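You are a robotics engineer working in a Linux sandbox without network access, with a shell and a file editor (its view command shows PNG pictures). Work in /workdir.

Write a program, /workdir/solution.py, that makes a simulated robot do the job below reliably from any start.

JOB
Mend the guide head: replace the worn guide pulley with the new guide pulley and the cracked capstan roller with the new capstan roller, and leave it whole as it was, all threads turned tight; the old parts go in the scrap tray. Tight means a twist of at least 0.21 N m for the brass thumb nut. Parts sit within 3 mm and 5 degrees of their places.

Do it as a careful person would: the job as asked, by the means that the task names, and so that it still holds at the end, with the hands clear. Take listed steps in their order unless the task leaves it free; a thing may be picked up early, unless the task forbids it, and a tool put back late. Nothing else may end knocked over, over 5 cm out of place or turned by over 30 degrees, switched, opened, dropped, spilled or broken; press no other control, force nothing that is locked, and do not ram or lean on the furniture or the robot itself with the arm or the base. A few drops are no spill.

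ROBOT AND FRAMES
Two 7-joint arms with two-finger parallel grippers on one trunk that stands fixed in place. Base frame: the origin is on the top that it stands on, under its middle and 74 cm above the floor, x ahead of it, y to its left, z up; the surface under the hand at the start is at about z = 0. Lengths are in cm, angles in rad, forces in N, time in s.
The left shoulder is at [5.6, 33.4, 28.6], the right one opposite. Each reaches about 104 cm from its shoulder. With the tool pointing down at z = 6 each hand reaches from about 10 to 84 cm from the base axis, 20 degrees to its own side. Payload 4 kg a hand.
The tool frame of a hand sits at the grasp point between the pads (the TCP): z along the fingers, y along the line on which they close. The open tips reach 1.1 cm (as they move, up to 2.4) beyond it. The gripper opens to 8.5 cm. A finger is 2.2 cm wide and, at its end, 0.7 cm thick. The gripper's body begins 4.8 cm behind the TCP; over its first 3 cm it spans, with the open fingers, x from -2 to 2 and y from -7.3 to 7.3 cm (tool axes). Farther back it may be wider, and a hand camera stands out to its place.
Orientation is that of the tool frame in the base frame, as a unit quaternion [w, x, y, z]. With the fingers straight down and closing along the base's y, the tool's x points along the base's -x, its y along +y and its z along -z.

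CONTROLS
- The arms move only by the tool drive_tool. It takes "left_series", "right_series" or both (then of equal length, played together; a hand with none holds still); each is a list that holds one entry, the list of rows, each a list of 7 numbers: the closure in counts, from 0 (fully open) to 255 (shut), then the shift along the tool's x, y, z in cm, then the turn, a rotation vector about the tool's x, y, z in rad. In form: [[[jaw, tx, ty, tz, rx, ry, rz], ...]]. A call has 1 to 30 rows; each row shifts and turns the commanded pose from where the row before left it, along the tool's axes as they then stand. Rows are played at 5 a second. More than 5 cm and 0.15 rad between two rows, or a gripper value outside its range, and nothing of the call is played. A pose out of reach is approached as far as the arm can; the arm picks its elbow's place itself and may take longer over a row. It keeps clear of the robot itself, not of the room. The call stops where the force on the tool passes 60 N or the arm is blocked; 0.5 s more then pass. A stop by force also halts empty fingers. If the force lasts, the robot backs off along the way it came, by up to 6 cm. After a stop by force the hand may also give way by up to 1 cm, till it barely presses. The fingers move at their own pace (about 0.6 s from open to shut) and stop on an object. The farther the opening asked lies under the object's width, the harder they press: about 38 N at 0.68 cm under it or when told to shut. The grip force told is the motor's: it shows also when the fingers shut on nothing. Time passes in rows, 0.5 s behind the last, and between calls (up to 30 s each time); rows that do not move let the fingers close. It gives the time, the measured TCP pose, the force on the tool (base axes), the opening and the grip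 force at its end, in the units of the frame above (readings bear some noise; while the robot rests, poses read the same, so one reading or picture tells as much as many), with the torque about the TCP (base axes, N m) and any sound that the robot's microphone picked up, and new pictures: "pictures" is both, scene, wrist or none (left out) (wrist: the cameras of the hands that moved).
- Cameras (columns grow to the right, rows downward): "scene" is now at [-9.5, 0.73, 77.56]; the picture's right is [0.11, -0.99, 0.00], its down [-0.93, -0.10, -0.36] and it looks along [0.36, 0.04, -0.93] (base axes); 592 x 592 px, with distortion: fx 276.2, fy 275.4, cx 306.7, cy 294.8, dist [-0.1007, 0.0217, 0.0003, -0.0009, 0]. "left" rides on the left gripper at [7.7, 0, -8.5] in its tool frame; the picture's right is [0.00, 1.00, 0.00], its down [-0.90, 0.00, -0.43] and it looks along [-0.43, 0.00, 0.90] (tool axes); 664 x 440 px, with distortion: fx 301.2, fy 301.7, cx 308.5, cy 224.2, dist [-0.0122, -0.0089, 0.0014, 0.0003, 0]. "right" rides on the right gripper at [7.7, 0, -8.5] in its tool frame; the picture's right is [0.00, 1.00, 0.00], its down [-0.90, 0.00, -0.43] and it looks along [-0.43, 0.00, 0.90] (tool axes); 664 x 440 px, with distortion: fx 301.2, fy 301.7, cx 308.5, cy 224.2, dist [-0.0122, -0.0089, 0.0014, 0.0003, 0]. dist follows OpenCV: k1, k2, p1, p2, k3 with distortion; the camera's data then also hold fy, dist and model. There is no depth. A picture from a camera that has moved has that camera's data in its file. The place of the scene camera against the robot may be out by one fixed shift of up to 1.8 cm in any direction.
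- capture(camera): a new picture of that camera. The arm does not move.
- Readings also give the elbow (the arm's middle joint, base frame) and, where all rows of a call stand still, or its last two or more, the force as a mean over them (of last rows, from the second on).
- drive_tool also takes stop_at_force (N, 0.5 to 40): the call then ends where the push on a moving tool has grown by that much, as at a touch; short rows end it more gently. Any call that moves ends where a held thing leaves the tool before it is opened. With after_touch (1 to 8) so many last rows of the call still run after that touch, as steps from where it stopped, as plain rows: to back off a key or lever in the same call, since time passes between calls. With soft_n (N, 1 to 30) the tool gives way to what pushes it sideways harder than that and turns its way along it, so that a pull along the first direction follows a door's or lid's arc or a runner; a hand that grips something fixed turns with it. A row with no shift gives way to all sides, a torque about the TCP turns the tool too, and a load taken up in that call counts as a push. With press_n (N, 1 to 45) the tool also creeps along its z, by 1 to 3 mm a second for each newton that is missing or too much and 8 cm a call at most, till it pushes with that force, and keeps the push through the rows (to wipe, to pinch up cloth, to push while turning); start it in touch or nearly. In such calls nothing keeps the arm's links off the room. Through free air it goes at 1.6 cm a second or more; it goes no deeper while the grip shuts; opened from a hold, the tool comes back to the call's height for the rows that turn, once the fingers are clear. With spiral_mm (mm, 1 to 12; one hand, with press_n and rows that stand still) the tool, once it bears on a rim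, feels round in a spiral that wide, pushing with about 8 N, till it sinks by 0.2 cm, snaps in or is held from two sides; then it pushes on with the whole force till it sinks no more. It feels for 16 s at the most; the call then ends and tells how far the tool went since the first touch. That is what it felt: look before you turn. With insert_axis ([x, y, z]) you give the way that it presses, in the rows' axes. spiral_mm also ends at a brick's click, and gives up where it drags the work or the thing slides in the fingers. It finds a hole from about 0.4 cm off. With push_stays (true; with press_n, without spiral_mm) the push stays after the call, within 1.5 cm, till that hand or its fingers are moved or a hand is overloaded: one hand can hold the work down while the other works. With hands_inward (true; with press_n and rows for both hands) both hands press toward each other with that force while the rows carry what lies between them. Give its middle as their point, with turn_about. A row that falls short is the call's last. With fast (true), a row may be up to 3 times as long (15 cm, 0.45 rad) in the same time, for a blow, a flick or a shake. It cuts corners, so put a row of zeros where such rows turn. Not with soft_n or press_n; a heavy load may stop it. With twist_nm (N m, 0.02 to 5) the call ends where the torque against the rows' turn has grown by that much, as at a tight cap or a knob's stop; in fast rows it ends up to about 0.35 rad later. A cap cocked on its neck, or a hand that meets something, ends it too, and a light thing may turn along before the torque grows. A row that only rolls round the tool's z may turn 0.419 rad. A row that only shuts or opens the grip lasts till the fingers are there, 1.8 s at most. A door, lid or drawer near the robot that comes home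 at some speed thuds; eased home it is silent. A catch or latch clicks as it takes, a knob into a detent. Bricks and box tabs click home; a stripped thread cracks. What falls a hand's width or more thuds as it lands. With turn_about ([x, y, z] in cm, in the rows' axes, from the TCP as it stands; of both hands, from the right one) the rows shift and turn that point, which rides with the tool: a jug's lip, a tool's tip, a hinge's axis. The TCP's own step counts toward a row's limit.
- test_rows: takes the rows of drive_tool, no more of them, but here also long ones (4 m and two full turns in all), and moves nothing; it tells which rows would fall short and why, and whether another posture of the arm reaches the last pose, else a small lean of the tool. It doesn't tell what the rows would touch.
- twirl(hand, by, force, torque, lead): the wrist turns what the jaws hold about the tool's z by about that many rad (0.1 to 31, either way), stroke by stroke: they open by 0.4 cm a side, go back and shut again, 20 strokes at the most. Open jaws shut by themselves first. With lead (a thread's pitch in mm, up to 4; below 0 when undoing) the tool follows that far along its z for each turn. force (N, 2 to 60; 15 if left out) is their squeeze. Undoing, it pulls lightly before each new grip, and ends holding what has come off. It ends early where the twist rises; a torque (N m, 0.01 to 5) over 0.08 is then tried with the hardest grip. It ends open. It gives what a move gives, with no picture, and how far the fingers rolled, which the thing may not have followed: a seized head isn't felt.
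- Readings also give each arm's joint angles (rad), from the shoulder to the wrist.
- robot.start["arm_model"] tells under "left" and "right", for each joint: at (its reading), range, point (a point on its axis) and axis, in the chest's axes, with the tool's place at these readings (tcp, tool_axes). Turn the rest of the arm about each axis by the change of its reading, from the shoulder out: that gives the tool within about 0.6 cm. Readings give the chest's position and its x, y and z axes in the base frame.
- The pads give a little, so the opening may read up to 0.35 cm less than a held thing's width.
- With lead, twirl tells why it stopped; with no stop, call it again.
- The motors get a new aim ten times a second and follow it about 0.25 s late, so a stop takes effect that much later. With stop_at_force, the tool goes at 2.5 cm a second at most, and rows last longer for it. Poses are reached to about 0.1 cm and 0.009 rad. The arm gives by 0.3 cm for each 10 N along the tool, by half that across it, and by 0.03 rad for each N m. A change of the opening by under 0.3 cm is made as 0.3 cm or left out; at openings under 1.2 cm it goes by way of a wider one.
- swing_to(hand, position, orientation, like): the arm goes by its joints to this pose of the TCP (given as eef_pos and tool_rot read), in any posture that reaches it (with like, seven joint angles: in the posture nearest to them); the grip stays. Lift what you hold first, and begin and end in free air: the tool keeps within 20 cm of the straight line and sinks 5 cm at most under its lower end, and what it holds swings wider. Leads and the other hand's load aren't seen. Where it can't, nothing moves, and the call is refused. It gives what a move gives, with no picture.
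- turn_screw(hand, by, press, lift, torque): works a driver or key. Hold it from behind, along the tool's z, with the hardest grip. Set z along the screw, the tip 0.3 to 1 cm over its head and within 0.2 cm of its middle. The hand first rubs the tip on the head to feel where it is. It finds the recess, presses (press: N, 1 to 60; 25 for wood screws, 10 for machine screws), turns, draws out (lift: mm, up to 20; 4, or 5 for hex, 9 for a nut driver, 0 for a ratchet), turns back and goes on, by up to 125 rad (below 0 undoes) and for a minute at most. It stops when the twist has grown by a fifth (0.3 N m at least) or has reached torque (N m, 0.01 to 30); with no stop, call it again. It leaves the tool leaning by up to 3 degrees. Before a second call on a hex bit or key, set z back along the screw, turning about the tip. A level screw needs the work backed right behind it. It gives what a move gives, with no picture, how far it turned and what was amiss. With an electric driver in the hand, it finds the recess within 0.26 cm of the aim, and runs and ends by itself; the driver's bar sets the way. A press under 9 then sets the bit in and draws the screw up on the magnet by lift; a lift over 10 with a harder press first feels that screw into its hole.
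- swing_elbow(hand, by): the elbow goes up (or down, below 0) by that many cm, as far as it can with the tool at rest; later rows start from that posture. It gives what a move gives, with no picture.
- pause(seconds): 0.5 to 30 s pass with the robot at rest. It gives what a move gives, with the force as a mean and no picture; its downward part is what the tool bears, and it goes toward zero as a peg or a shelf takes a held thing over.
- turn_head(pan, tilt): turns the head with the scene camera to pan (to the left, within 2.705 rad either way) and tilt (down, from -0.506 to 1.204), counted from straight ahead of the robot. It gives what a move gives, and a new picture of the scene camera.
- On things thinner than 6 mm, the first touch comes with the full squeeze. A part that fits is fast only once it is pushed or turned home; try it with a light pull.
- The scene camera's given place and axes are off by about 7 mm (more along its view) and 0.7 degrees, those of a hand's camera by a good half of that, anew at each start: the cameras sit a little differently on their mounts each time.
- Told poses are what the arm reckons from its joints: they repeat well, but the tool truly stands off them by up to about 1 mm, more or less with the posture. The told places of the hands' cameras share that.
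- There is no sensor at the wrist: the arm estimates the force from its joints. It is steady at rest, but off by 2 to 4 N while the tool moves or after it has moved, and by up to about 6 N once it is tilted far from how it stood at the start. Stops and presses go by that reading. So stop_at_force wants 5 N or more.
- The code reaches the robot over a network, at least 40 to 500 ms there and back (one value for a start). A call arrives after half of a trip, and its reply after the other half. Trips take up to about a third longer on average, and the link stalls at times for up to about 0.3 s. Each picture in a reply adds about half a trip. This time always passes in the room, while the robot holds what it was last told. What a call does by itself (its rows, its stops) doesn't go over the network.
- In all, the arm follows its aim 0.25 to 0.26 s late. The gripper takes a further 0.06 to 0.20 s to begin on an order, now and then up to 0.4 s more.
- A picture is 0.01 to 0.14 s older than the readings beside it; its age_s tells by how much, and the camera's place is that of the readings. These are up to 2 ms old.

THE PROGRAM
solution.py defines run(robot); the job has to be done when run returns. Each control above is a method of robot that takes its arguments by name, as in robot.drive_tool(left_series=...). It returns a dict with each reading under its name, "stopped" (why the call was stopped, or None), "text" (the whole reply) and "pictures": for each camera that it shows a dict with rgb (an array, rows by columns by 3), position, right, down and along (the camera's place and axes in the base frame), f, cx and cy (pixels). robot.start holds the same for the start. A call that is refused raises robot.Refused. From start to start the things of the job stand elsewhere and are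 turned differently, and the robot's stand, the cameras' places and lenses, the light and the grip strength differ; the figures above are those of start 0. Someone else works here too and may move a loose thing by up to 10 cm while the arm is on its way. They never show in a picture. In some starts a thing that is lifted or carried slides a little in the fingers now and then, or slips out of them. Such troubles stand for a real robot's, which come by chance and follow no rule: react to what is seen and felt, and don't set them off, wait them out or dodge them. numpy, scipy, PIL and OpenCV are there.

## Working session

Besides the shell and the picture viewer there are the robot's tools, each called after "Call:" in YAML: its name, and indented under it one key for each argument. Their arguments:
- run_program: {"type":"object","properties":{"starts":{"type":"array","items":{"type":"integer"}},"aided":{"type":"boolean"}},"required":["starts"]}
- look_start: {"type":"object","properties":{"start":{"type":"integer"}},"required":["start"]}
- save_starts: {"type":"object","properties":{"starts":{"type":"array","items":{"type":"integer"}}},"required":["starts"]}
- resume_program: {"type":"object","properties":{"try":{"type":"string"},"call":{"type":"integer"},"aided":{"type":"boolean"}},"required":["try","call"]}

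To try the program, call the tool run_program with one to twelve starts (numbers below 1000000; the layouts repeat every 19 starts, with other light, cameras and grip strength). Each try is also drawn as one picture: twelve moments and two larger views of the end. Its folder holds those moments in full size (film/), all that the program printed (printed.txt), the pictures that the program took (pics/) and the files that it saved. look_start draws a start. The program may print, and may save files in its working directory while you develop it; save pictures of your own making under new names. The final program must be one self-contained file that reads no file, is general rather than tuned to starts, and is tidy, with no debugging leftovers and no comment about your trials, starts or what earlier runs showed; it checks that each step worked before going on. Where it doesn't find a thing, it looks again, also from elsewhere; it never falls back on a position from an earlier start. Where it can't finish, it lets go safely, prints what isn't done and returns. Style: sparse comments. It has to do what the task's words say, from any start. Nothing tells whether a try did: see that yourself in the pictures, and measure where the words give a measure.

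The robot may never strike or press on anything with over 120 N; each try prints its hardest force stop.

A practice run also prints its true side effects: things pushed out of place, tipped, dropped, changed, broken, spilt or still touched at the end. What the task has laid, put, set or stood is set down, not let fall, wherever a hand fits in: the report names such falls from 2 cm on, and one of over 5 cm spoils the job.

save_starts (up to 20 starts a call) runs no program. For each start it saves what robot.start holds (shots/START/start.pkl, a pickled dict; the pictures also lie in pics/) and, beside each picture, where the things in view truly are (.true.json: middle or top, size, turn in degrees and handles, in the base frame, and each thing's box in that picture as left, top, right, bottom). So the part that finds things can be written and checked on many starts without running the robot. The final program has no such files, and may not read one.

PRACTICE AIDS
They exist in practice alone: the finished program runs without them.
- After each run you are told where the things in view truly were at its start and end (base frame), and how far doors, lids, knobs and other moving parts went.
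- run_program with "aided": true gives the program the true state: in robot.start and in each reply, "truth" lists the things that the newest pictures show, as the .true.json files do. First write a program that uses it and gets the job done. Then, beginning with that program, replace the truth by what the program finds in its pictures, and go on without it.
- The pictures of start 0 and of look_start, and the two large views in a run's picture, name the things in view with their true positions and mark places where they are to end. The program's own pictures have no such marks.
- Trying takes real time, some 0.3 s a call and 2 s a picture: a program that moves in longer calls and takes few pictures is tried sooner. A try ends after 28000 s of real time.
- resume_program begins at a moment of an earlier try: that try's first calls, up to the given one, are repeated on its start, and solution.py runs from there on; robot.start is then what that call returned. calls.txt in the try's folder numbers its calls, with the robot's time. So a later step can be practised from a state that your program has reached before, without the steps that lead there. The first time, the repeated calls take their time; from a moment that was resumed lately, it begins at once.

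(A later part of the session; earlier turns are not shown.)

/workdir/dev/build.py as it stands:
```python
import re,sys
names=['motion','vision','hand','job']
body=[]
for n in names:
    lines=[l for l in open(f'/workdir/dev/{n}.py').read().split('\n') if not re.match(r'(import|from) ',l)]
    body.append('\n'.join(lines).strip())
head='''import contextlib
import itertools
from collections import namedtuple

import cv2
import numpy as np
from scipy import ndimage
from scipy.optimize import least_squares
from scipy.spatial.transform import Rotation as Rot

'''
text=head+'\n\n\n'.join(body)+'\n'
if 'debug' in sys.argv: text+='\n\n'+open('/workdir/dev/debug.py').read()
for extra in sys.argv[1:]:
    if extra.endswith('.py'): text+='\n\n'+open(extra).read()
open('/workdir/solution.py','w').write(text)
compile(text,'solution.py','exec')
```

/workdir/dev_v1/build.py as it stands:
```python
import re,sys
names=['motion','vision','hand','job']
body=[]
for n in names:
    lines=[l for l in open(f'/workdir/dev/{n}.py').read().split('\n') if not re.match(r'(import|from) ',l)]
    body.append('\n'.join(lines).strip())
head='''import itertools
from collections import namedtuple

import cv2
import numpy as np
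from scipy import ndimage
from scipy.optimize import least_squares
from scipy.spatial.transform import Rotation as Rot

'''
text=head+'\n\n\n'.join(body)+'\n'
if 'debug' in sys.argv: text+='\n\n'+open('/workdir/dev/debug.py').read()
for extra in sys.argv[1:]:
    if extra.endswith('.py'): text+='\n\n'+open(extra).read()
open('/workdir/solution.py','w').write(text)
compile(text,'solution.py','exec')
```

```bash
cd /workdir && sed -n 1,480p dev/job.py
```

```text
from hand import *

ROLLER_SEAT, BAR_SEAT, NUT_SEAT = 1.2, 3.6, 4.6
PIN_TOP, STUD_TOP, THREAD = 4.3, 5.3, 0.6
PLATE_TOP, TRAY_FLOOR = 0.8, 0.4
LEAD = 0.1 / (2 * np.pi)
STROKE = 265 * DEG
TIGHT = 0.28
BENCH = 45.0
LEANS = np.array([0, -15, 15, -25, 30, -35, 45, 60]) * DEG

Grip = namedtuple('Grip', 'cost room hand turn lean along opening')


class Part:
    """`seat` is its place in the plate's frame, `pos` and `axes` where it lies while it is loose.
    It counts as `fallen` till it has been seen to lie flat. A nut is `raised` so far up its stud."""

    def __init__(self, name, shape, colour, seat, mounted):
        self.name, self.shape, self.colour, self.mounted = name, shape, colour, mounted
        self.seat = np.array(seat, float)
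        self.pos, self.axes, self.fallen = None, np.eye(3), False
        self.misses, self.failed_grips, self.raised = 0, [], 0.0


def box_gap(points, origin, turn, half, radius):
    """Level distance of points from a rounded box, below zero inside."""
    beyond = np.abs((points[..., :2] - origin[:2]) @ turned(up(turn))[:2, :2]) - half
    return np.linalg.norm(np.maximum(beyond, 0), axis=-1) + np.minimum(beyond.max(-1), 0) - radius


def hand_balls(opening):
    """The gripper as balls in the tool frame: x, y, z, radius."""
    tip, side = tip_reach(opening), opening / 2
    finger = [(0.6, side + 0.4, tip - 0.5, 0.6), (-0.6, side + 0.4, tip - 0.5, 0.6), (0, side + 0.9, tip - 2.5, 1.2),
              (0, side + 1.6, tip - 5, 1.5), (0, side / 2 + 3.4, -6, 2.0)]
    body = [(0, 0, -10, 4.5), (7.7, 0, -9.5, 3.5), (0, 0, -18, 5.0), (0, 0, -28, 5.0)]
    return np.array([(x, sign * y, z, r) for x, y, z, r in finger for sign in (-1, 1)] + body)


def grasp_point(shape, origin, axes, rot):
    """Where the TCP goes to take a part, with the lowest corner of the fingers just over its lowest point."""
    fingers, middle = rot[:, 2], middle_of(shape, origin, axes)
    height = origin[2] - hang_of(shape._replace(half=(0, 0)), axes) \
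        + shape.grip * -fingers[2] + 1.1 * np.linalg.norm(fingers[:2])
    return middle - fingers * max((middle[2] - height) / fingers[2], shape.grip - shape.height / 2 - 0.35)


def span_of(shape, axes, rot):
    """The opening at which fingers turned like this stop on a part."""
    return shape.height if abs(rot[:, 1] @ axes[:, 2]) > 0.7 else shape.width


def tilt_of(axes):
    return float(np.arccos(np.clip(axes[2, 2], -1, 1)))


def resting_leans(shape, axes):
    """For a part with these axes in the tool frame, the leans to set it down with, as (cost, lean), best first.
    It should come to lie flat; failing that, it should at least stand on its edge."""
    if shape is BAR:
        level = np.arctan(axes[2, 0] / axes[0, 0])
        return [(1.2 * abs(level), level)]
    upright, options = np.arctan2(axes[0, 2], -axes[2, 2]), []
    for lean in set(np.clip(wrap(upright + np.arange(-180, 180, 15) * DEG), LEANS.min(), LEANS.max())):
        tilt = tilt_of(tool_axes(0, lean) @ axes) / DEG
        tilt = tilt if shape is NUT else min(tilt, 180 - tilt)
        cost = tilt / 20 if tilt < 32 else 3.5 + abs(tilt - 90) / 10 if abs(tilt - 90) < 13 else 8
        options.append((cost + 1.2 * abs(lean), lean))
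    return sorted(options)


class Job:
    def __init__(self, robot):
        self.robot = robot
        self.hands = [Hand(robot, side, self.room_for) for side in ('right', 'left')]
        self.hand = self.worker = self.hands[0]
        self.plate = self.tray = self.table = None
        self.scene_fix = np.zeros(6)
        self.clutter = []
        self.nuts = [Part('brass thumb nut', NUT, 'yellow', (end * STUD_PITCH, 0, NUT_SEAT), True) for end in (1, -1)]
        self.bar = Part('bridge bar', BAR, 'blue', (0, 0, BAR_SEAT), True)
        self.worn = Part('worn guide pulley', PULLEY, 'yellow', (PIN_PITCH, 0, ROLLER_SEAT), True)
        self.sound = Part('sound guide pulley', PULLEY, 'white', (-PIN_PITCH, 0, ROLLER_SEAT), True)
        self.cracked = Part('cracked capstan roller', CAPSTAN, 'brown', (0, 0, ROLLER_SEAT), True)
        self.pulley = Part('new guide pulley', PULLEY, 'white', self.worn.seat, False)
        self.capstan = Part('new capstan roller', CAPSTAN, 'orange', self.cracked.seat, False)
        self.parts = [*self.nuts, self.bar, self.worn, self.sound, self.cracked, self.pulley, self.capstan]

    # ---- Where things are

    def seat_of(self, part):
        return placed(self.plate, part.seat)

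    def pose_of(self, part):
        return (self.seat_of(part), turned(up(self.plate[2]))) if part.mounted else (part.pos, part.axes)

    def others(self, part):
        """The parts other than this one whose places are known."""
        return [other for other in self.parts
                if other not in (part, self.hand.held) and (other.mounted or other.pos is not None)]

    def tray_gap(self, points):
        return box_gap(points, self.tray, self.tray[2], TRAY.half, TRAY.radius)

    def plate_gap(self, points):
        return box_gap(points, self.plate, self.plate[2], (11.8, 4.5), 0)

    def floor_at(self, point):
        return TRAY_FLOOR if self.tray_gap(point) < 0 else PLATE_TOP if self.plate_gap(point) < 0 else 0.0

    def room_at(self, points):
        """The level distances from all fixed obstacles and from the large ones, the leaflets, which lean away."""
        if not self.table:
            return np.inf, np.inf
        corner, cell, maps = self.table

        def read(room, xy):
            return room[tuple(np.moveaxis(np.clip(np.round((xy - corner) / cell).astype(int), 0, len(room) - 1), -1, 0))]

        xy, height = points[..., :2], points[..., 2:]
        return read(maps[0], xy), np.maximum(read(maps[1], xy), read(maps[1], xy - height * (0.5, 0)))

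    def room_for(self, pos, rot):
        """The gap between an open hand and the large obstacles, which it clears at parking height."""
        balls = hand_balls(8.5)
        return np.min(self.room_at(pos + balls[:, :3] @ rot.T)[1] - balls[:, 3]) if pos[2] < PARK - 5 else np.inf

    def on_bench(self, point):
        """Loose parts are sought only near the guide head, and off the large obstacles and the arms' feet."""
        return np.linalg.norm(point[:2] - self.plate[:2]) < BENCH and self.room_at(point)[1] > 0 \
            and all(hand.radius(point) > 7 for hand in self.hands)

    def has_room(self, pos, rot):
        """Tells whether the hand and its camera keep off the large obstacles, the mast and the other arm."""
        other = next(hand for hand in self.hands if hand is not self.hand)
        places = np.array([pos, pos + 7.7 * rot[:, 0]])
        return self.room_for(pos, rot) > 0 and min(other.radius(places)) > 16 and min(np.hypot(*places.T[:2])) > 12

    def clearance(self, points, radii, but):
        """The least gap between sets of balls and all that stands on the table."""
        gaps = [(self.plate_gap(points), PLATE_TOP), (np.abs(self.tray_gap(points)) - 0.2, TRAY.height)]
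        gaps += [(box_gap(points, spot, 0, (0, 0), 2.6), 2.2) for spot in self.clutter]
        for along, radius, top in ((STUD_PITCH, 0.8, STUD_TOP), (PIN_PITCH, 0.5, PIN_TOP), (0, 0.5, PIN_TOP)):
            gaps += [(box_gap(points, placed(self.plate, (x, 0, 0)), 0, (0, 0), radius), top) for x in {along, -along}]
        for part in self.others(but):
            origin, axes = self.pose_of(part)
            gaps.append((box_gap(points, origin, heading(axes[:, 0]), part.shape.half, part.shape.radius),
                         origin[2] + part.shape.height))
        least = np.min([np.where(points[..., 2] > top, np.hypot(np.maximum(gap, 0), points[..., 2] - top), gap)
                        for gap, top in gaps], axis=0)
        small, large = self.room_at(points)
        small = np.maximum(np.hypot(small, np.maximum(points[..., 2] - 4, 0)) - radii, -0.5)
        return np.min(np.minimum(np.minimum(least, large) - radii, small), axis=-1)

    # ---- Looking

    def use(self, hand):
        if hand is not self.hand:
            self.hand.park()
            self.hand = hand
        if self.table and not hand.fix.any():
            self.calibrate()
        return hand

    def use_nearest(self, point, reach):
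        """The working hand if a point is within this reach of it, else the nearer hand."""
        near = self.worker.radius(point) < reach
        return self.use(self.worker if near else min(self.hands, key=lambda hand: hand.radius(point)))

    def overview(self, pan=0.0, tilt=1.2):
        return View(self.robot.turn_head(pan=pan, tilt=tilt)['pictures']['scene'], self.scene_fix)

    def look_over(self, point, height=LOOK, wrist=None):
        """A hand camera's picture of a point, from as nearly above it as the arm has reach and room."""
        hand, radius = self.hand, self.hand.radius(point)
        spot = np.append(hand.shoulder + (point[:2] - hand.shoulder) * np.clip(radius, 26, 66) / radius, height)
        if wrist is None:
            wrist = np.clip(hand.wrist_for(spot, hand.attitude()[0]), -2.2, 2.2) if 22 < radius < 66 else 0.0
        yaw, lean = hand.yaw_for(spot, wrist), 0.0 if radius < 66 else 20 * DEG * np.sign(np.cos(wrist))
        if self.has_room(spot, tool_axes(yaw, lean)):
            return self.look_from(spot, yaw, lean)
        return self.look_from(*min(self.stands(point, height), default=(np.append(spot[:2], PARK), yaw),
                                   key=lambda stand: np.linalg.norm(stand[0] - spot) + abs(wrap(stand[1] - yaw))))

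    def look_from(self, spot, yaw, lean=0.0):
        if not self.hand.held:
            self.hand.jaw = 0
        self.hand.travel(spot, yaw, lean)
        return self.hand.look()

    def stands(self, point, height):
        """Places round a point, as (spot, yaw), where the hand has the reach and the room to face it."""
        hand, found = self.hand, []
        for yaw in hand.yaw_for(point, np.linspace(-2.5, 2.5, 13)):
            spots = [np.append(point[:2] - back * unit(yaw), height) for back in range(3, 20, 4)]
            found += [(spot, yaw) for spot in spots if 25 < hand.radius(spot) < 68
                      and abs(hand.wrist_for(spot, yaw)) < 2.55 and self.has_room(spot, tool_axes(yaw))][:1]
        return found

    def look_round(self, point, height):
        """Pictures of a point from three sides that lie far apart."""
        stands = self.stands(point, height)
        if len(stands) < 3:
            stands += self.stands(point, PARK)
        stands, views, yaws = stands[::1 if self.hand.wrist < 0 else -1], [], []
        while stands and len(views) < 3:
            gaps = [min([2.0] + [abs(wrap(yaw - before)) for before in yaws]) for _, yaw in stands]
            spot, yaw = stands.pop(np.argmax(gaps))
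            if self.hand.reaches(self.hand.route(spot, yaw)):
                with contextlib.suppress(Trouble):
                    views.append(self.look_from(spot, yaw))
                    yaws.append(yaw)
        if len(views) < 2:
            raise Trouble('it cannot be seen from two sides')
        return views

    def survey(self):
        """Finds the guide head, the tray and the new parts, and calibrates the working hand's camera."""
        for hand in self.hands[::-1]:
            hand.park()
        for pan, tilt in ((0.0, 1.2), (0.5, 1.1), (-0.5, 1.1), (0.0, 0.9)):
            scene = self.overview(pan, tilt)
            bars = blue_strips(scene, (30, 0), 45, NUT_SEAT, (14, 26))
            for xy, turn, _ in sorted(bars, key=lambda bar: np.linalg.norm(bar[0] - (25, 0)))[:2]:
                if self.confirm_plate(np.append(xy, turn)):
                    self.scene_fix = np.append(scene.told[1].T @ np.append(self.plate[:2] - xy, 0), np.zeros(3))
                    self.tell_pulleys_apart(self.calibrate())
                    return self.map_table(scene.adjust(self.scene_fix))
        raise Trouble('the guide head was not found')

    def confirm_plate(self, guess):
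        studs = placed(guess, [nut.seat for nut in self.nuts])
        self.worker = min(self.hands, key=lambda hand: np.sum(np.maximum(np.abs(hand.radius(studs) - 45) - 24, 0)))
        hand = self.use(self.worker)
        if abs(hand.wrist_for(guess, guess[2])) > np.pi / 2:
            guess[2] += np.pi
        for wrist in (hand.wrist_for(guess, guess[2]), 0.0, 2.0):
            self.plate = seek_plate(self.look_over(guess, 22, wrist), guess, 6)
            if self.plate is not None:
                return True
        hand.park()
        return False

    def end_view(self, end):
        """A picture of one end of the plate, taken with the hand as it is turned for its work there."""
        self.hand.travel(placed(self.plate, (end * SCREWS[-1, 0] + 2.0, 0, CLOSE)), self.plate[2])
        return self.hand.look()

    def calibrate(self):
        """Works out how the hand's camera sits, from the plate's screws seen from all round. Gives the pictures."""
        hand, sweep = self.hand, -np.sign(self.hand.wrist_for(self.plate, self.plate[2]))
        views = [self.look_over(self.plate, height, sweep * wrist)
                 for wrist, height in ((-2.2, 14), (-2.2, 22), (0.0, 21), (1.1, 16), (2.2, 22))]
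        views += [self.end_view(end) for end in (1, -1) if hand is self.worker]
        sightings = [screw for view in views for screw in find_screws(view, self.plate, 1.5)]
        if len(sightings) < 10:
            raise Trouble('too few of the plate\'s screws were seen')
        plate, fix, miss = fit_plate(sightings, self.plate, hand.fix, calibrate=True)
        if miss > 0.7:
            raise Trouble('the hand camera could not be calibrated')
        self.plate, hand.fix = plate, fix
        return [view.adjust(fix) for view in views]

    def tell_pulleys_apart(self, views):
        """The worn pulley is the yellowed one."""
        flanks = np.array([(x, y, 2.2) for x in (-0.6, 0, 0.6) for y in (-1.9, 1.9)])
        ends = [placed(self.plate, part.seat + flanks) for part in (self.worn, self.sound)]
        tones = np.sum([[np.median(warmth(view.colours(end))) for end in ends]
                        for view in views if view.sees(np.vstack(ends)).all()], axis=0)
        if tones[0] < tones[1]:
            self.worn.seat, self.sound.seat = self.sound.seat, self.worn.seat
        self.pulley.seat = self.worn.seat

    def map_table(self, scene):
        """Places the tray and the new parts, and keeps all else that isn't bare table as fixed obstacles."""
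        views = (self.look_over(self.plate[:2] + offset, 30) for offset in ((0, 22), (0, -22), (-15, 0)))
        if not any(self.seek_tray(view, self.plate, 45) for view in itertools.chain([scene], views)):
            raise Trouble('the scrap tray was not found')
        cell = 0.5
        image, points = scene.plan(self.plate, BENCH + 15, 0, cell)
        foot, middle, top = (points + (scene.eye - points) * height / scene.eye[2] for height in (0, 3, 6))
        known = (self.plate_gap(top) < 0) | (self.plate_gap(foot) < 2.5)
        known |= (self.tray_gap(foot) < 2.5) | (self.tray_gap(middle) < 2.5)
        for part in (self.pulley, self.capstan):
            part.pos = next(iter(self.hints(scene, part)), None)
            for level in (foot, middle) if part.pos is not None else ():
                known |= box_gap(level, part.pos, 0, (0, 0), part.shape.radius) < 2.5
        free = bare_table(image, np.linalg.norm(points[..., :2] - self.plate[:2], axis=-1) < 25, known)
        small, large = (ndimage.binary_opening(~free, np.ones((size, size)), border_value=1) for size in (3, 15))
        large &= points[..., 0] > self.plate[0]
        self.table = points[0, 0, :2], cell, [ndimage.distance_transform_edt(~mask) * cell for mask in (small, large)]

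    def seek_tray(self, view, centre, reach):
        """Notes the tray's pose if a picture shows it near a point."""
        image, points = view.plan(centre, reach, 2.5, 0.25)
        guesses = [] if self.tray is None else [(self.tray[:2], self.tray[2], 0)]
        for level in (0.2, 0.32, 0.45):
            guesses += patches(redness(image) > level, points, (13, 22), (9, 17))
        fits = [fit_outline([view], np.append(xy, 0), turned(up(turn)), TRAY.outline, TRAY.tone, (1, 1, 0, 0, 0, 0.1))
                for xy, turn, _ in guesses]
        self.log('tray', [(fit.origin[:2], round(heading(fit.axes[:, 0]) / DEG), round(fit.agreement, 2), fit.points) for fit in fits])
        fits = [fit for fit in fits if fit.agreement > 0.35 and fit.points > 60]
        if fits:
            best = max(fits, key=lambda fit: fit.agreement - 0.02 * np.linalg.norm(fit.origin[:2] - centre[:2]))
            self.tray = np.append(best.origin[:2], heading(best.axes[:, 0]))
        return bool(fits)

    def hints(self, view, part):
        """Where a picture shows something like a part, likeliest first."""
        shape = part.shape
        if shape is BAR:
            strips = blue_strips(view, self.plate, BENCH + 12, 1.0, (8, 28))
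            strips.sort(key=lambda strip: abs(strip[2] - 23) + 0.3 * np.linalg.norm(strip[0] - self.plate[:2]))
            return list(filter(self.on_bench, (np.append(strip[0], 0) for strip in strips)))
        image, points = view.plan(self.plate, BENCH + 4, shape.height, 0.3)
        lit = np.maximum(grey(image), 0.85)
        tone = np.minimum(lit, 1.2) - warmth(image) if part.colour == 'white' else np.minimum(brassiness(image), 0.4)
        radii, levels = ((1.4, 2.6), (1, 0)) if shape is NUT else ((1.1, shape.radius, shape.radius + 1.3), (None, 1, 0))
        scores, found = likeness(tone, radii, levels, 0.3), []
        if shape is not NUT:
            scores *= 1 + np.maximum(likeness(grey(image), (0.9, 2.1), (0, 1), 0.3), 0)
        for point, score in peaks(view, scores, points, 0.35, 60):
            colour = colour_name(view.colours(point + ring(0.5 if shape is NUT else 1.7, 0)[0]))
            around = np.log(view.colours(point + ring(shape.radius + 2.0, 0)[0]) + 0.05)
            on_table = np.mean((np.ptp(around, axis=1) < 0.1) & (grey(around) < 0.17))
            if colour == part.colour and not self.belongs_to_other(view, point, part, 2.0):
                found.append((score + on_table - 0.004 * np.linalg.norm(point[:2] - self.plate[:2]), point))
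        found = [np.append(point[:2], 0) for _, point in sorted(found, key=lambda entry: -entry[0])]
        return list(filter(self.on_bench, found))

    def belongs_to_other(self, view, point, part, within):
        """Tells whether a known part of the same colour lies on the line of sight to a point."""
        way = (point - view.eye) / np.linalg.norm(point - view.eye)
        return any(np.linalg.norm(np.cross(middle_of(other.shape, *self.pose_of(other)) - view.eye, way)) < within
                   for other in self.others(part) if other.colour == part.colour)

    def spot(self, view, part, centre, reach):
        """Looks for a part that lies flat near a point, and notes its pose if it is there."""
        shape, found = part.shape, []
        last = [] if part.pos is None else [(part.pos.copy(), part.axes, part.colour)]
        for origin, axes, colour in sight(view, shape, centre, reach, self.floor_at(centre)) + last:
            expected = part.pos is not None and np.linalg.norm(origin[:2] - part.pos[:2]) < 1.0
            if not (colour == part.colour or expected) or self.belongs_to_other(view, origin + up(shape.height), part, 1.5):
                continue
            ray = view.eye - origin - up(shape.height)
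            origin += ray * (self.floor_at(origin) - origin[2]) / ray[2]
            if axes[:, 0] @ part.axes[:, 0] < 0:
                axes = axes * [-1, -1, 1]
            outline = shape.outline if len(shape.outline(view.eye - origin)) else shape.body
            fit = fit_outline([view], origin, axes, outline, shape.tone, (0.6, 0.6, 0, 0, 0, 0.05 * (shape is BAR)))
            if fit.agreement > 0.55:
                found.append(fit)
        if found:
            best = max(found, key=lambda fit: fit.agreement - 0.02 * np.linalg.norm(fit.origin[:2] - centre[:2]))
            part.pos, part.axes = best.origin, best.axes
        return bool(found)

    def study(self, part, point, reach):
        """Looks from three sides for a part that may lie anyhow near a point, and notes its pose if it is there."""
        shape = part.shape
        self.use_nearest(point, 60)
        views = self.look_round(point, 30 if shape is BAR else CLOSE + reach / 2)
        taken = np.array([middle_of(other.shape, *self.pose_of(other)) for other in self.others(part)])
        if shape is BAR:
            poses = bar_poses(views, point)
        else:
            heaped = min(self.plate_gap(point), self.tray_gap(point)) < reach + 1
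            poses = disc_poses(views, shape, point, reach, np.arange(0, 5.3 if heaped else 1.1, 0.75), taken)
        spread = (0.5, 0.5, 0.5, 0.3, 0.3, 0.1 * (shape is BAR))
        fits = [fit_outline(views, origin, axes, shape.body, shape.tone, spread, axes, (5, 3, 2))
                for origin, axes in poses[:12]]
        fits = [fit for fit in fits if fit.agreement > 0.5 and fit.points > 100 and self.has_colour(views, part, fit)
                and np.linalg.norm(taken - middle_of(shape, fit.origin, fit.axes), axis=1).min() > 1.4]
        if not fits:
            return False
        origin, axes, _, _ = max(fits, key=lambda fit: (fit.agreement - 0.35) * fit.points)
        if shape is not NUT and axes[2, 2] < 0:
            origin, axes = origin + axes[:, 2] * shape.height, axes * [1, -1, -1]
        gap = origin[2] - hang_of(shape, axes) - self.floor_at(origin)
        tilted = (abs(axes[2, 0]) > 0.03 or tilt_of(axes) > 20 * DEG) if shape is BAR else tilt_of(axes) > 8 * DEG
        part.fallen = tilted or gap > 0.4
        part.pos, part.axes = origin - up(gap if gap < 0.4 else 0), axes
        if not part.fallen:
            part.pos[2], part.axes = self.floor_at(origin), turned(up(heading(axes[:, 0])))
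        return True

    def has_colour(self, views, part, fit):
        inside = fit.origin + ring(0.7 * part.shape.radius, part.shape.height * 0.6)[0] @ fit.axes.T
        colour = colour_name(np.vstack([view.colours(inside) for view in views]))
        return part is self.bar or colour == part.colour or {colour, part.colour} == {'yellow', 'brown'}

    def find(self, part):
        """Looks where a loose part was last seen, then where the head camera suggests, then all over."""
        def places():
            if part.pos is not None:
                yield part.pos, 26 if part.fallen else LOOK
            self.hand.park()
            for point in self.hints(self.overview(), part)[:3]:
                yield point, LOOK
            for x, y in ((-12, 0), (-12, 20), (5, 20), (5, 0), (5, -22), (-12, -22)):
                yield self.plate + (x, y, 0), 28

        studied = []
        for point, height in places():
            try:
                self.use_nearest(point, 60 if part.fallen else 80)
                view = self.look_over(point, height)
                if not part.fallen and self.spot(view, part, point, 14):
                    return
                hints = self.hints(view, part)
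                suspects = [(hint, 3) for hint in hints if np.linalg.norm(hint[:2] - point[:2]) < 9][:2]
                suspects += [(point, 6)] * (point is part.pos) + [(hint, 3) for hint in hints[:2]]
                for suspect, reach in sorted(suspects, key=lambda entry: self.room_at(entry[0])[0] == 0):
                    if reach > 3 or all(np.linalg.norm(suspect - before) > 2 for before in studied):
                        studied.append(suspect)
                        if self.study(part, suspect, reach):
                            return
            except (Trouble, self.robot.Refused) as trouble:
                print(f'looking for the {part.name}: {trouble}')
        part.fallen = False
        raise Trouble('it was not found')

    def note_neighbours(self, part):
        near = [other for other in self.others(part) if not (other.mounted or other.fallen)
                and np.linalg.norm(other.pos - part.pos) < 12 + other.shape.half[0] + part.shape.half[0]]
        view = self.hand.look() if near else None
        for other in near:
            self.spot(view, other, other.pos, 8)

    def measure_plate(self, part):
        """Takes the plate's pose anew from the screws nearest to a part's seat."""
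        ends = (1, -1) if abs(part.seat[0]) < 1 else (np.sign(part.seat[0]),)
        for height in (22, 26, None):
            seen = [find_screws(self.end_view(end), self.plate, 1.2) for end in ends]
            if min(map(len, seen)) >= 2:
                pose, _, miss = fit_plate(sum(seen, []), self.plate, self.hand.fix)
                if miss < 1.0:
                    self.plate = pose
                    return
            if height:
                pose = seek_plate(self.look_over(self.plate, height), self.plate, 12)
                self.plate = self.plate if pose is None else pose
        raise Trouble('the plate could not be measured')

    def inspect(self, tilt=0.1):
        """Measures how the held part sits in the fingers; its depth is kept unless it has clearly slid."""
        hand = self.hand
        view, shape = hand.look(), hand.held.shape
        offset, axes = hand.hold

        def fit(slide, depth):
            return fit_outline([view], hand.pos + hand.rot @ (offset + slide), hand.rot @ axes, shape.outline,
                               shape.tone, (0.4, 0.06, depth, 0.02, tilt, 0.02 * (shape is BAR)), hand.rot)

        best = fit(0, 0.25)
        for slide in ((0.5, 0, 0), (-0.5, 0, 0), (0, 0, 0.6), (1, 0, 0), (-1, 0, 0), (0, 0, 1.2)):
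            if best.agreement < 0.85:
                best = max(best._replace(points=1), fit(slide, 0.25)._replace(points=0),
                           key=lambda fit: fit.agreement + 0.03 * fit.points)
        slide = hand.rot.T @ (best.origin - hand.pos) - offset
        if abs(slide[2]) < 0.15 and shape is not BAR:
            best = fit(slide * [1, 1, 0], 0)
        if best.agreement > 0.5:
            hand.hold = hand.rot.T @ (best.origin - hand.pos), hand.rot.T @ best.axes
        return best.agreement > 0.5

    def check_seated(self, part):
        hand, shape = self.use(self.worker), part.shape
        hand.jaw = 0
        self.measure_plate(part)
        seat = self.seat_of(part)
        hand.travel(np.append(seat[:2], CLOSE + 2), self.plate[2])
        fit = fit_outline([hand.look()], seat, turned(up(self.plate[2])), shape.outline, shape.tone,
                          (0.15, 0.15, 0.25, 0, 0, 0.02 * (shape is BAR)))
        self.log('  seat error', fit.origin - seat)
        return fit.agreement > 0.5 and np.abs(fit.origin - seat).max() < 0.35

    # ---- Taking and setting down
```

```bash
cd /workdir && sed -n 481,980p dev/job.py
```

```text
    def grip(self, part, origin, axes):
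        hand, shape = self.hand, part.shape
        hand.set_jaws(SHUT)
        if abs(hand.width - span_of(shape, axes, hand.rot)) > 0.3:
            raise Trouble('the fingers did not close on it')
        offset = hand.rot.T @ (origin - hand.pos)
        offset[1] -= hand.rot[:, 1] @ (middle_of(shape, origin, axes) - hand.pos)
        hand.held, hand.hold, hand.span = part, (offset, hand.rot.T @ axes), hand.width

    def release(self):
        hand, part = self.hand, self.hand.held
        offset, axes = hand.hold
        part.pos = hand.pos + hand.rot @ offset
        part.axes = turned(up(heading(hand.rot @ axes[:, 0])))
        hand.held = None
        hand.set_jaws(jaw_for(part.shape.width + 1.2))
        hand.rise()

    def bearing_of(self, part):
        """The yaw that grips of a loose part are counted from, and the turns from it that take it squarely."""
        if part is self.bar:
            return heading(part.axes[:, 0]), (0, 180)
        if abs(part.axes[2, 2]) > np.cos(12 * DEG):
            return self.plate[2], range(-180, 180, 15)
        return heading(part.axes[:, 2]), (0, 180, 90, -90) if abs(part.axes[2, 2]) < 0.25 else (0, 180)

    def grips(self, part):
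        """The ways to take a loose part, best first: with room round the fingers, and fit to lay it flat."""
        shape, options = part.shape, []
        leans, alongs = (LEANS[:5], (0, -3, 3, -6, 6)) if shape is BAR else (LEANS, (0,))
        for turn, lean, along in itertools.product(self.bearing_of(part)[1], leans, alongs):
            grip = Grip(None, None, None, turn * DEG, lean, along, None)
            point, rot, yaw = self.grasp_pose(part, grip)
            effort = 1.6 * abs(lean) + 0.002 * abs(turn) + 0.2 * abs(along) + resting_leans(shape, rot.T @ part.axes)[0][0]
            effort += 1.5 * (not part.fallen and (lean != 0 or along != 0))
            effort += sum(2.0 for where, how in part.failed_grips if np.linalg.norm(where - point) < 2
                          and abs(how[:, 1] @ rot[:, 1]) > 0.9 and how[:, 2] @ rot[:, 2] > 0.98)
            for hand, slack in itertools.product(self.hands, (2.0, 1.0)):
                if 24.3 < hand.radius(point - HAND_LENGTH * rot[:, 2]) < 70 and abs(hand.wrist_for(point, yaw)) < 2.7:
                    opening = span_of(shape, part.axes, rot) + slack
                    balls = hand_balls(opening)
                    room = self.clearance(point + balls[:, :3] @ rot.T, balls[:, 3], part)
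                    cost = effort + 2.5 * (hand is not self.worker) + 1.5 * (2 - slack) \
                        + 8 * max(0.2 - room, 0) + 2 * max(1.0 - room, 0) + 0.2 * max(2.5 - room, 0)
                    options.append(grip._replace(cost=cost, room=room, hand=hand, opening=opening))
        return sorted(options, key=lambda grip: grip.cost)

    def grasp_pose(self, part, grip):
        yaw = self.bearing_of(part)[0] + grip.turn
        rot = tool_axes(yaw, grip.lean)
        return grasp_point(part.shape, part.pos + grip.along * part.axes[:, 0], part.axes, rot), rot, yaw

    def choose_grip(self, part):
        """The best of the grips that an arm can follow all the way down."""
        for grip in [grip for grip in self.grips(part) if grip.room > -0.8][:40]:
            point, _, yaw = self.grasp_pose(part, grip)
            if grip.hand.reaches(grip.hand.route(point, yaw, grip.lean, CLOSE)):
                if grip.hand is self.hand or self.use(grip.hand).reaches(grip.hand.route(point, yaw, grip.lean, CLOSE)):
                    return grip
        raise Trouble('no hand reaches it')

    def grasp(self, part, grip):
        """Goes down on a loose part, following it with the camera, and lifts it."""
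        hand, shape = self.use(grip.hand), part.shape
        hand.jaw = jaw_for(grip.opening)

        def look_again(allowed):
            before = part.pos
            if not part.fallen and (not self.spot(hand.look(), part, before, 3)
                                    or np.linalg.norm(part.pos - before) > allowed):
                part.misses += 1
                part.fallen = part.misses % 2 == 0
                raise Trouble('it is not where it was seen')
            return self.grasp_pose(part, grip)

        point, rot, yaw = self.grasp_pose(part, grip)
        hand.travel(point + up(7), yaw, grip.lean, CLOSE)
        point, rot, yaw = look_again(1.5)
        hand.shift(point + up(5 if part.fallen else shape.height + 0.8), rot)
        point, rot, yaw = look_again(0.5)
        hand.trim()
        part.failed_grips.append((point, rot))
        if hand.feel(point, 0.4, 8) and hand.feel(point, 0.3, 8):
            if not part.fallen or hand.pos[2] > point[2] + 1.0:
                raise Trouble('the fingers met something on the way down')
            hand.shift(hand.pos + up(0.2))
        look_again(0.4)
        self.grip(part, part.pos, part.axes)
        if part.fallen and hand.feel(hand.aim + up(3), 0.4, 12):
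            self.release()
            raise Trouble('it is wedged')
        part.failed_grips = []
        hand.rise()

    def is_back(self, part):
        """Notes whether a part that was taken for loose sits on a stud or on its seat."""
        for mate in self.nuts if part.shape is NUT else [part]:
            gap = part.pos - self.seat_of(mate)
            if not mate.mounted and np.all(np.abs(gap) < (0.5, 0.5, 0.9)) and part.axes[2, 2] > 0.9:
                part.seat, mate.seat = mate.seat, part.seat
                if part.shape is NUT or self.check_seated(part):
                    part.mounted, part.fallen, part.raised = True, False, np.clip(gap[2], 0, THREAD)
                    return True
        return False

    def pick_up(self, part):
        """Takes a part that has just been found, the right way up; one that lies otherwise is first laid flat."""
        for _ in range(5):
            if self.is_back(part):
                raise Trouble('it has slid back onto the guide head')
            self.note_neighbours(part)
            self.grasp(part, self.choose_grip(part))
            if not part.fallen:
                return
            self.put_aside()
            self.find(part)
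        raise Trouble('it could not be laid flat')

    def lift_off(self, part, lean=0.0):
        """Takes a roller or the bar off the guide head."""
        hand = self.use(self.worker)
        hand.jaw = jaw_for(part.shape.width + 1.8)
        self.measure_plate(part)
        seat, axes = self.pose_of(part)
        point = grasp_point(part.shape, seat, axes, tool_axes(self.plate[2], lean))
        self.descend_to(point, self.plate[2], lean, part.shape.height + 0.8)
        self.grip(part, seat, axes)
        top = hand.aim + up((STUD_TOP if part is self.bar else PIN_TOP) - seat[2] + 0.4)
        part.mounted = False
        if hand.feel(top, 0.4, 10) and hand.feel(top, 0.3, 12):
            hand.feel(point)
            self.release()
            part.mounted = True
            raise Trouble('it does not come off')
        hand.rise()

    def descend_to(self, point, yaw, lean, clear):
        hand = self.hand
        hand.travel(point + up(clear + 0.8), yaw, lean)
        hand.shift(point + up(clear), tool_axes(yaw, lean))
        hand.trim()
        if hand.feel(point, 0.4, 8) and hand.feel(point, 0.3, 8):
            raise Trouble('the fingers met something on the way down')

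    def free_spots(self, part, leans):
        """Places on the table for the held part, as (spot, yaw, lean), best first.
        The working hand has to be able to take it there again from straight above."""
        shape, hand, options = part.shape, self.hand, []
        spots = grid(self.plate, 33, 0, 1.5).reshape(-1, 3)
        spots = spots[np.linalg.norm(spots[:, :2] - self.plate[:2], axis=1) < BENCH - 12]
        spots = spots[(np.abs(self.worker.radius(spots) - 47) < 17) & (self.tray_gap(spots) > 0) & (spots[:, 0] > 12)
                      & np.all([arm.radius(spots) > 21 for arm in self.hands], axis=0)]
        balls, points = hand_balls(shape.width + 2), spots + up(shape.grip)
        body = np.array([(x, 0, shape.grip - 0.5, shape.radius) for x in np.linspace(-1, 1, 9) * shape.half[0]])
        for (effort, lean), turn in itertools.product(leans, range(-180, 180, 30)):
            yaw = self.plate[2] + turn * DEG
            upright, rot = tool_axes(yaw), tool_axes(yaw, lean)
            room = np.min([self.clearance(points[:, None] + shown[:, :3] @ axes.T, shown[:, 3], part)
                           for shown, axes in ((body, upright), (balls, upright), (balls, rot))], axis=0)
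            cost = effort + 0.04 * np.linalg.norm(spots[:, :2] - hand.pos[:2], axis=1) + 0.005 * abs(turn) \
                + 2 * np.maximum(1.5 - room, 0) + 0.4 * np.maximum(4 - room, 0)
            cost += 10 * (np.abs(hand.radius(points - HAND_LENGTH * rot[:, 2]) - 46) > 20)
            cost += [10 * (abs(hand.wrist_for(spot, yaw)) > 2.4) for spot in spots]
            options.append((cost.min(), spots[np.argmin(cost)], yaw, lean))
        return [option[1:] for option in sorted(options, key=lambda option: option[0])]

    def put_aside(self):
        hand, part = self.hand, self.hand.held
        for spot, yaw, lean in self.free_spots(part, resting_leans(part.shape, hand.hold[1])[:3])[:20]:
            if hand.reaches(hand.route(spot - tool_axes(yaw, lean) @ hand.hold[0], yaw, lean)):
                return self.set_down(spot, yaw, lean)
        raise Trouble('there is no place for it within reach')

    def set_down(self, spot, yaw, lean):
        """Lowers the held part till it rests at a spot, lets go, and looks that it lies there."""
        hand, part, shape = self.hand, self.hand.held, self.hand.held.shape
        rot, height = tool_axes(yaw, lean), CARRY + (3 if part.fallen else 0)
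        hand.travel(np.append((spot - rot @ hand.hold[0])[:2], height), yaw, lean, height)
        if not part.fallen:
            self.inspect()
        elif part is self.bar and hand.span < 1.5:
            rot = rot @ turned([38 * DEG, 0, 0])
            hand.shift(hand.aim, rot)
        offset, axes = hand.hold
        rest = spot - rot @ offset + up(hang_of(shape, rot @ axes))
        rest[2] = max(rest[2], spot[2] + tip_reach(hand.span) * np.cos(lean) + 1.1 * abs(np.sin(lean)))
        hand.trim()
        if hand.feel(rest + up(1.0), 0.5, 8) and hand.feel(rest + up(1.0), 0.2) and hand.pos[2] > rest[2] + 1.4:
            self.clutter.append(spot[:2])
            raise Trouble('something lies where it was to go')
        hand.feel(rest - up(0.6 if part.fallen else 0.2))
        self.release()
        part.pos[2] = spot[2]
        hand.jaw = 0
        hand.rise(CLOSE + (6 if part is self.bar else 1))
        part.fallen = part.fallen or not self.spot(hand.look(), part, part.pos, 3)

    def take(self, part, lean=0.0):
        if self.hand.held is part:
            return
        if not part.mounted:
            self.find(part)
            self.pick_up(part)
        elif part.shape is NUT:
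            self.unscrew(part)
        else:
            self.lift_off(part, lean)

    def can_work(self):
        hand = self.hand
        return hand is self.worker and not (hand.held and (hand.held.fallen or abs(hand.attitude()[1]) > 10 * DEG))

    def bring_over(self, part, height, yaw):
        """Brings a part, held squarely and level, to just over a height on its seat's axis.
        Gives the TCP's height over its foot."""
        if self.hand.held and not self.can_work():
            self.put_aside()
        hand, shape = self.use(self.worker), part.shape
        self.measure_plate(part)
        for attempt in range(4):
            self.take(part)
            if self.can_work():
                hand.travel(np.append(self.seat_of(part)[:2], CARRY + 0.5), yaw)
                # A glint on a nut's rim can look like a tilt, so a nut that was taken anew counts as level.
                seen = self.inspect(0 if shape is NUT and attempt else 0.1)
                offset, axes = hand.hold
                rot = tool_axes(yaw)
                rot = turned(np.cross(rot @ axes[:, 2], up(1))) @ rot
                askew = abs(offset[0]), abs(offset[2] - shape.grip), tilt_of(tool_axes(yaw) @ axes) / DEG
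                if (seen or attempt) and all(np.less(askew, (0.7, 0.6, 2.5) if shape is NUT else (1.0, 0.6, 9))):
                    break
            self.put_aside()
        else:
            raise Trouble('it does not sit squarely in the fingers')
        if shape is BAR:
            rot = turned(up(wrap(2 * (self.plate[2] - heading(rot @ axes[:, 0]))) / 2)) @ rot
        point = np.append(self.seat_of(part)[:2], height) - rot @ offset
        for above in (1.8, 1.2, 0.8, 0.4):
            hand.shift(point + up(above), rot)
        return point[2] - height

    # ---- The thumb nuts

    def rewind(self, point, stroke):
        """Opens the jaws round a nut and rolls the wrist back for the next stroke."""
        hand = self.hand
        hand.held = None
        hand.jaw = jaw_for(NUT.width + 1.1)
        if hand.drive(hand.still() + hand.roll(-stroke / 2 - hand.sense * hand.wrist)):
            raise Trouble('the wrist was stopped')
        hand.trim(0.7)
        hand.follow(hand.line(point, tool_axes(hand.attitude()[0])))

    def is_caught(self):
        """Lifts the held nut bit by bit: if the thread holds it, the guide head's weight comes to bear."""
        hand, start = self.hand, self.hand.aim.copy()
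        for lift in (0.2, 0.4, 0.7, 1.1, 1.6, 2.2):
            hand.drive(hand.rows(hand.line(start + up(lift), step=0.2)) + hand.still(3))
            self.log('pull', lift, hand.force[2], hand.pos[2] - start[2])
            if hand.force[2] < -7:
                hand.follow(hand.line(start, step=0.2))
                return True
        return False

    def unscrew(self, nut):
        hand = self.use(self.worker)
        hand.jaw = jaw_for(NUT.width + 1.8)
        self.measure_plate(nut)
        seat = self.seat_of(nut)
        self.descend_to(seat + up(NUT.grip + nut.raised), hand.yaw_for(seat, -hand.sense * STROKE / 2), 0.0, 2.3)
        for _ in range(14):
            hand.jaw = SHUT
            if hand.drive(hand.still() + hand.roll(STROKE, STROKE * LEAD)) or abs(hand.width - NUT.width) > 0.3:
                if hand.width < NUT.width - 1.3:
                    nut.mounted, nut.fallen, nut.pos = False, True, seat
                raise Trouble('the fingers lost the nut')
            self.log('undo', nut.raised, hand.pos - seat, hand.width, hand.force, hand.wrist)
            if nut.raised + STROKE * LEAD > THREAD + 0.04:
                hand.held, hand.hold, hand.span = nut, (up(NUT.grip), hand.rot.T), hand.width
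                nut.mounted = False
                if not self.is_caught():
                    return hand.rise()
                nut.mounted = True
            nut.raised = min(nut.raised + STROKE * LEAD, THREAD)
            self.rewind(seat + up(NUT.grip + nut.raised), STROKE)
        raise Trouble('it does not come off its stud')

    def start_thread(self, nut):
        """Sets the nut on its stud and turns it, pressing lightly, till the thread holds it."""
        hand = self.worker
        height = self.bring_over(nut, STUD_TOP, hand.yaw_for(self.seat_of(nut), hand.sense * STROKE / 2))
        seat = self.seat_of(nut)
        touched = hand.feel(np.append(hand.aim[:2], NUT_SEAT + THREAD + height - 0.5), 0.12)
        self.log('touch', touched, hand.pos[2] - height, hand.pos + hand.rot @ hand.hold[0] - seat, hand.force)
        if not touched:
            raise Trouble('it did not meet its stud')
        hand.follow(hand.line(hand.aim - up(0.22)))
        self.log('press', hand.pos[2] - height, hand.force)
        hand.follow(hand.orbit(-STROKE, hand.aim + hand.aim_rot @ hand.hold[0], -STROKE * LEAD))
        self.log('first', hand.pos[2] - height, hand.pos + hand.rot @ hand.hold[0] - seat, hand.force, hand.reply['right_elbow'])
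        hand.trim(1.0)
        if not self.is_caught():
            raise Trouble('the thread did not catch')
        hand.held, nut.mounted, nut.raised = None, True, THREAD - STROKE * LEAD

    def regrip(self, nut, stroke):
        self.rewind(self.seat_of(nut) + up(NUT.grip + 0.1), -stroke)
        self.hand.set_jaws(SHUT)
        if abs(self.hand.width - NUT.width) > 0.3:
            raise Trouble('the fingers lost the nut')

    def spin_down(self, nut):
        while nut.raised > STROKE * LEAD:
            self.regrip(nut, STROKE)
            if self.hand.drive(self.hand.roll(-STROKE, -STROKE * LEAD)):
                raise Trouble('the wrist was stopped')
            nut.raised -= STROKE * LEAD
            self.log('spin', self.hand.pos - self.seat_of(nut), self.hand.force, self.hand.reply['right_elbow'], self.hand.reply['right_grip_force'])

    def tighten(self, nut):
        """Turns on till the twist keeps rising at once. The pads' slip keeps the thread from harm."""
        hand, firm = self.hand, []
        for _ in range(12):
            self.regrip(nut, 90 * DEG)
            yaw = hand.attitude()[0]
            firm.append(bool(hand.drive(hand.roll(-25 * DEG, per_row=0.1), twist_nm=TIGHT)))
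            self.log('test', wrap(yaw - hand.attitude()[0]) / DEG, hand.pos - self.seat_of(nut), hand.force, firm[-1], hand.reply['right_elbow'])
            hand.drive(hand.roll(-70 * DEG, per_row=0.2))
            if len(firm) > 3 and sum(firm[-4:]) >= 3:
                hand.set_jaws(jaw_for(NUT.width + 1.4))
                return hand.rise()
        raise Trouble('it does not come tight')

    # ---- The steps of the job

    def set_aside(self, part):
        if not part.mounted and not self.hand.held:
            self.find(part)
            ends = part.pos + np.outer((-1, 0, 1), part.axes[:, 0]) * part.shape.half[0]
            if not part.fallen and min(*self.plate_gap(ends), *self.tray_gap(ends)) > part.shape.radius + 1:
                return
            self.pick_up(part)
        self.take(part)
        self.put_aside()
        if part.fallen:
            raise Trouble('it is not seen where it was put')

    def plan_scrap(self, part):
        """A free place in the tray, with the yaw and the least lean that reach it."""
        hand = self.hand
        spots = placed(self.tray, [(x, y, TRAY_FLOOR) for x in (-2.7, 2.7) for y in (-2.2, 2.2)])
        others = [other.pos for other in self.others(part) if not other.mounted and self.tray_gap(other.pos) < 0]
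        spot = max(spots, key=lambda spot: min((np.linalg.norm(spot - pos) for pos in others), default=-hand.radius(spot)))
        yaw = min((self.tray[2] + turn for turn in (-np.pi / 2, np.pi / 2)), key=lambda yaw: abs(hand.wrist_for(spot, yaw)))
        for lean in np.array([0, 12, -12, 22, -22, 30, -30]) * DEG:
            rot = tool_axes(yaw, lean)
            point = grasp_point(part.shape, spot, np.eye(3), rot)
            if 26 < hand.radius(point - HAND_LENGTH * rot[:, 2]) < 69 and hand.reaches(hand.route(point, yaw, lean)):
                return spot, yaw, lean
        raise Trouble('the tray is out of reach')

    def locate_tray(self):
        if not any(self.seek_tray(self.look_over(self.tray, height), self.tray, 24) for height in (LOOK + 2, 30)):
            raise Trouble('the scrap tray was not found')

    def in_tray(self, part):
        middle = middle_of(part.shape, part.pos, part.axes)
        return self.tray_gap(middle) < -1.0 and middle[2] < TRAY.height + 1

    def scrap(self, part):
        if not self.hand.held:
            self.use(self.worker)
        self.locate_tray()
        if not part.mounted and not self.hand.held:
            self.find(part)
            if self.in_tray(part) and (part.fallen or max((grip.room for grip in self.grips(part)), default=0) < 0.4):
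                return
            self.pick_up(part)
        self.take(part, self.plan_scrap(part)[2] if part.mounted else 0.0)
        self.set_down(*self.plan_scrap(part))
        if part.fallen:
            self.find(part)
        self.locate_tray()
        if not self.in_tray(part):
            raise Trouble('it does not lie in the tray')

    def mount(self, part):
        """Slides a roller onto its pin, or the bar onto the studs."""
        if part.mounted:
            return
        mouth = STUD_TOP if part is self.bar else PIN_TOP
        height = self.bring_over(part, mouth, self.plate[2])
        hand, seat = self.hand, self.seat_of(part)
        self.log('hover', hand.pos + hand.rot @ hand.hold[0] - seat)

        def push(force):
            hand.feel(np.append(hand.aim[:2], seat[2] + height - 0.5), force=force)
            self.log('push', hand.pos[2] - height - seat[2], hand.force, hand.reply['stopped'])
            return hand.pos[2] - height - seat[2]

        left = push(6)
        if left > mouth - seat[2] - 0.4 and part is not self.bar:
            hand.drive(hand.still(3), press_n=8, spiral_mm=4)
            left = hand.pos[2] - height - seat[2]
        if 0.25 < left < mouth - seat[2] - 0.4:
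            push(12)
        self.inspect()
        offset, axes = hand.hold
        self.log('seated', hand.pos + hand.rot @ offset - seat, tilt_of(hand.rot @ axes) / DEG)
        if abs((hand.pos + hand.rot @ offset)[2] - seat[2]) > 0.35 \
                or tilt_of(hand.rot @ axes) > (2 if part is self.bar else 5) * DEG:
            raise Trouble('it did not go home')
        self.release()
        part.mounted = self.check_seated(part)
        part.fallen = not part.mounted
        if part.fallen:
            raise Trouble('it is not seen on its seat')

    def screw_on(self, nut):
        if not (nut.mounted and nut.raised < 0.2 and self.check_seated(nut)):
            self.start_thread(nut)
            self.spin_down(nut)
        self.tighten(nut)
        if not self.check_seated(nut):
            raise Trouble('it is not seen on its seat')

    def verify(self):
        self.use(self.worker)
        self.locate_tray()
        for part in (self.worn, self.cracked):
            self.find(part)
            if not self.in_tray(part):
                self.scrap(part)
        if not self.check_seated(self.bar):
            raise Trouble('the guide head does not look whole')

    def recover(self):
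        """Brings the hand up, with its part if it still has it."""
        hand, part = self.hand, self.hand.held
        if part and hand.width < hand.span - 0.6:
            part.pos, part.fallen, hand.held = np.append(hand.pos[:2], 0), True, None
        if not hand.held:
            hand.set_jaws(min(hand.jaw, jaw_for(hand.width + 1.2)))
        if hand.stuck:
            hand.work_free()
            if hand.held:
                self.put_aside()
                hand.untwist()
        hand.rise()

    def persist(self, step, *parts, tries=8):
        for attempt in range(tries):
            try:
                if attempt:
                    self.recover()
                return step(*parts)
            except (Trouble, self.robot.Refused) as trouble:
                print(f'{step.__name__} {" ".join(part.name for part in parts)}: {trouble}')
        raise Trouble('it kept going wrong')

    def log(self, *what):
        pass

    def steps(self):
        return [('find the guide head, the tray and the new parts', self.survey),
                *[('take off a thumb nut', self.set_aside, nut) for nut in self.nuts],
                ('take off the bridge bar', self.set_aside, self.bar),
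                ('scrap the worn guide pulley', self.scrap, self.worn),
                ('fit the new guide pulley', self.mount, self.pulley),
                ('scrap the cracked capstan roller', self.scrap, self.cracked),
                ('fit the new capstan roller', self.mount, self.capstan),
                ('refit the bridge bar', self.mount, self.bar),
                *[('screw a thumb nut tight', self.screw_on, nut) for nut in self.nuts],
                ('check the finished work', self.verify)]

    def withdraw(self):
        self.recover()
        if self.hand.held:
            self.put_aside()
        self.hand.park()

    def run(self):
        todo = self.steps()
        try:
            while todo:
                self.log('STEP', todo[0][0])
                self.persist(*todo[0][1:])
                todo.pop(0)
        except Trouble:
            print('Not done: ' + '; '.join(step[0] for step in todo))
        try:
            self.persist(self.withdraw, tries=3)
        except Trouble:
            print('The hand could not be withdrawn.')
        if not todo:
            print('The guide head is mended.')


def run(robot):
    Job(robot).run()
```

```bash
cd /workdir && python3 dev/build.py debug && tail -5 solution.py && grep -n "^RESUME" solution.py; cat dev/L
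```

```text
    return job
def run(robot):
    job = _make(robot)
    if RESUME: Job.recover(job)
    job.run()
1683:RESUME = None
#!/bin/sh
grep -v -E "undo|spin|tray \[|spot .* True from z [0-9]\.|plate \[|pull " /workdir/runs/$1/log.txt | sed 's/brass thumb nut/nut/; s/  */ /g' | cut -c1-${2:-170}
```

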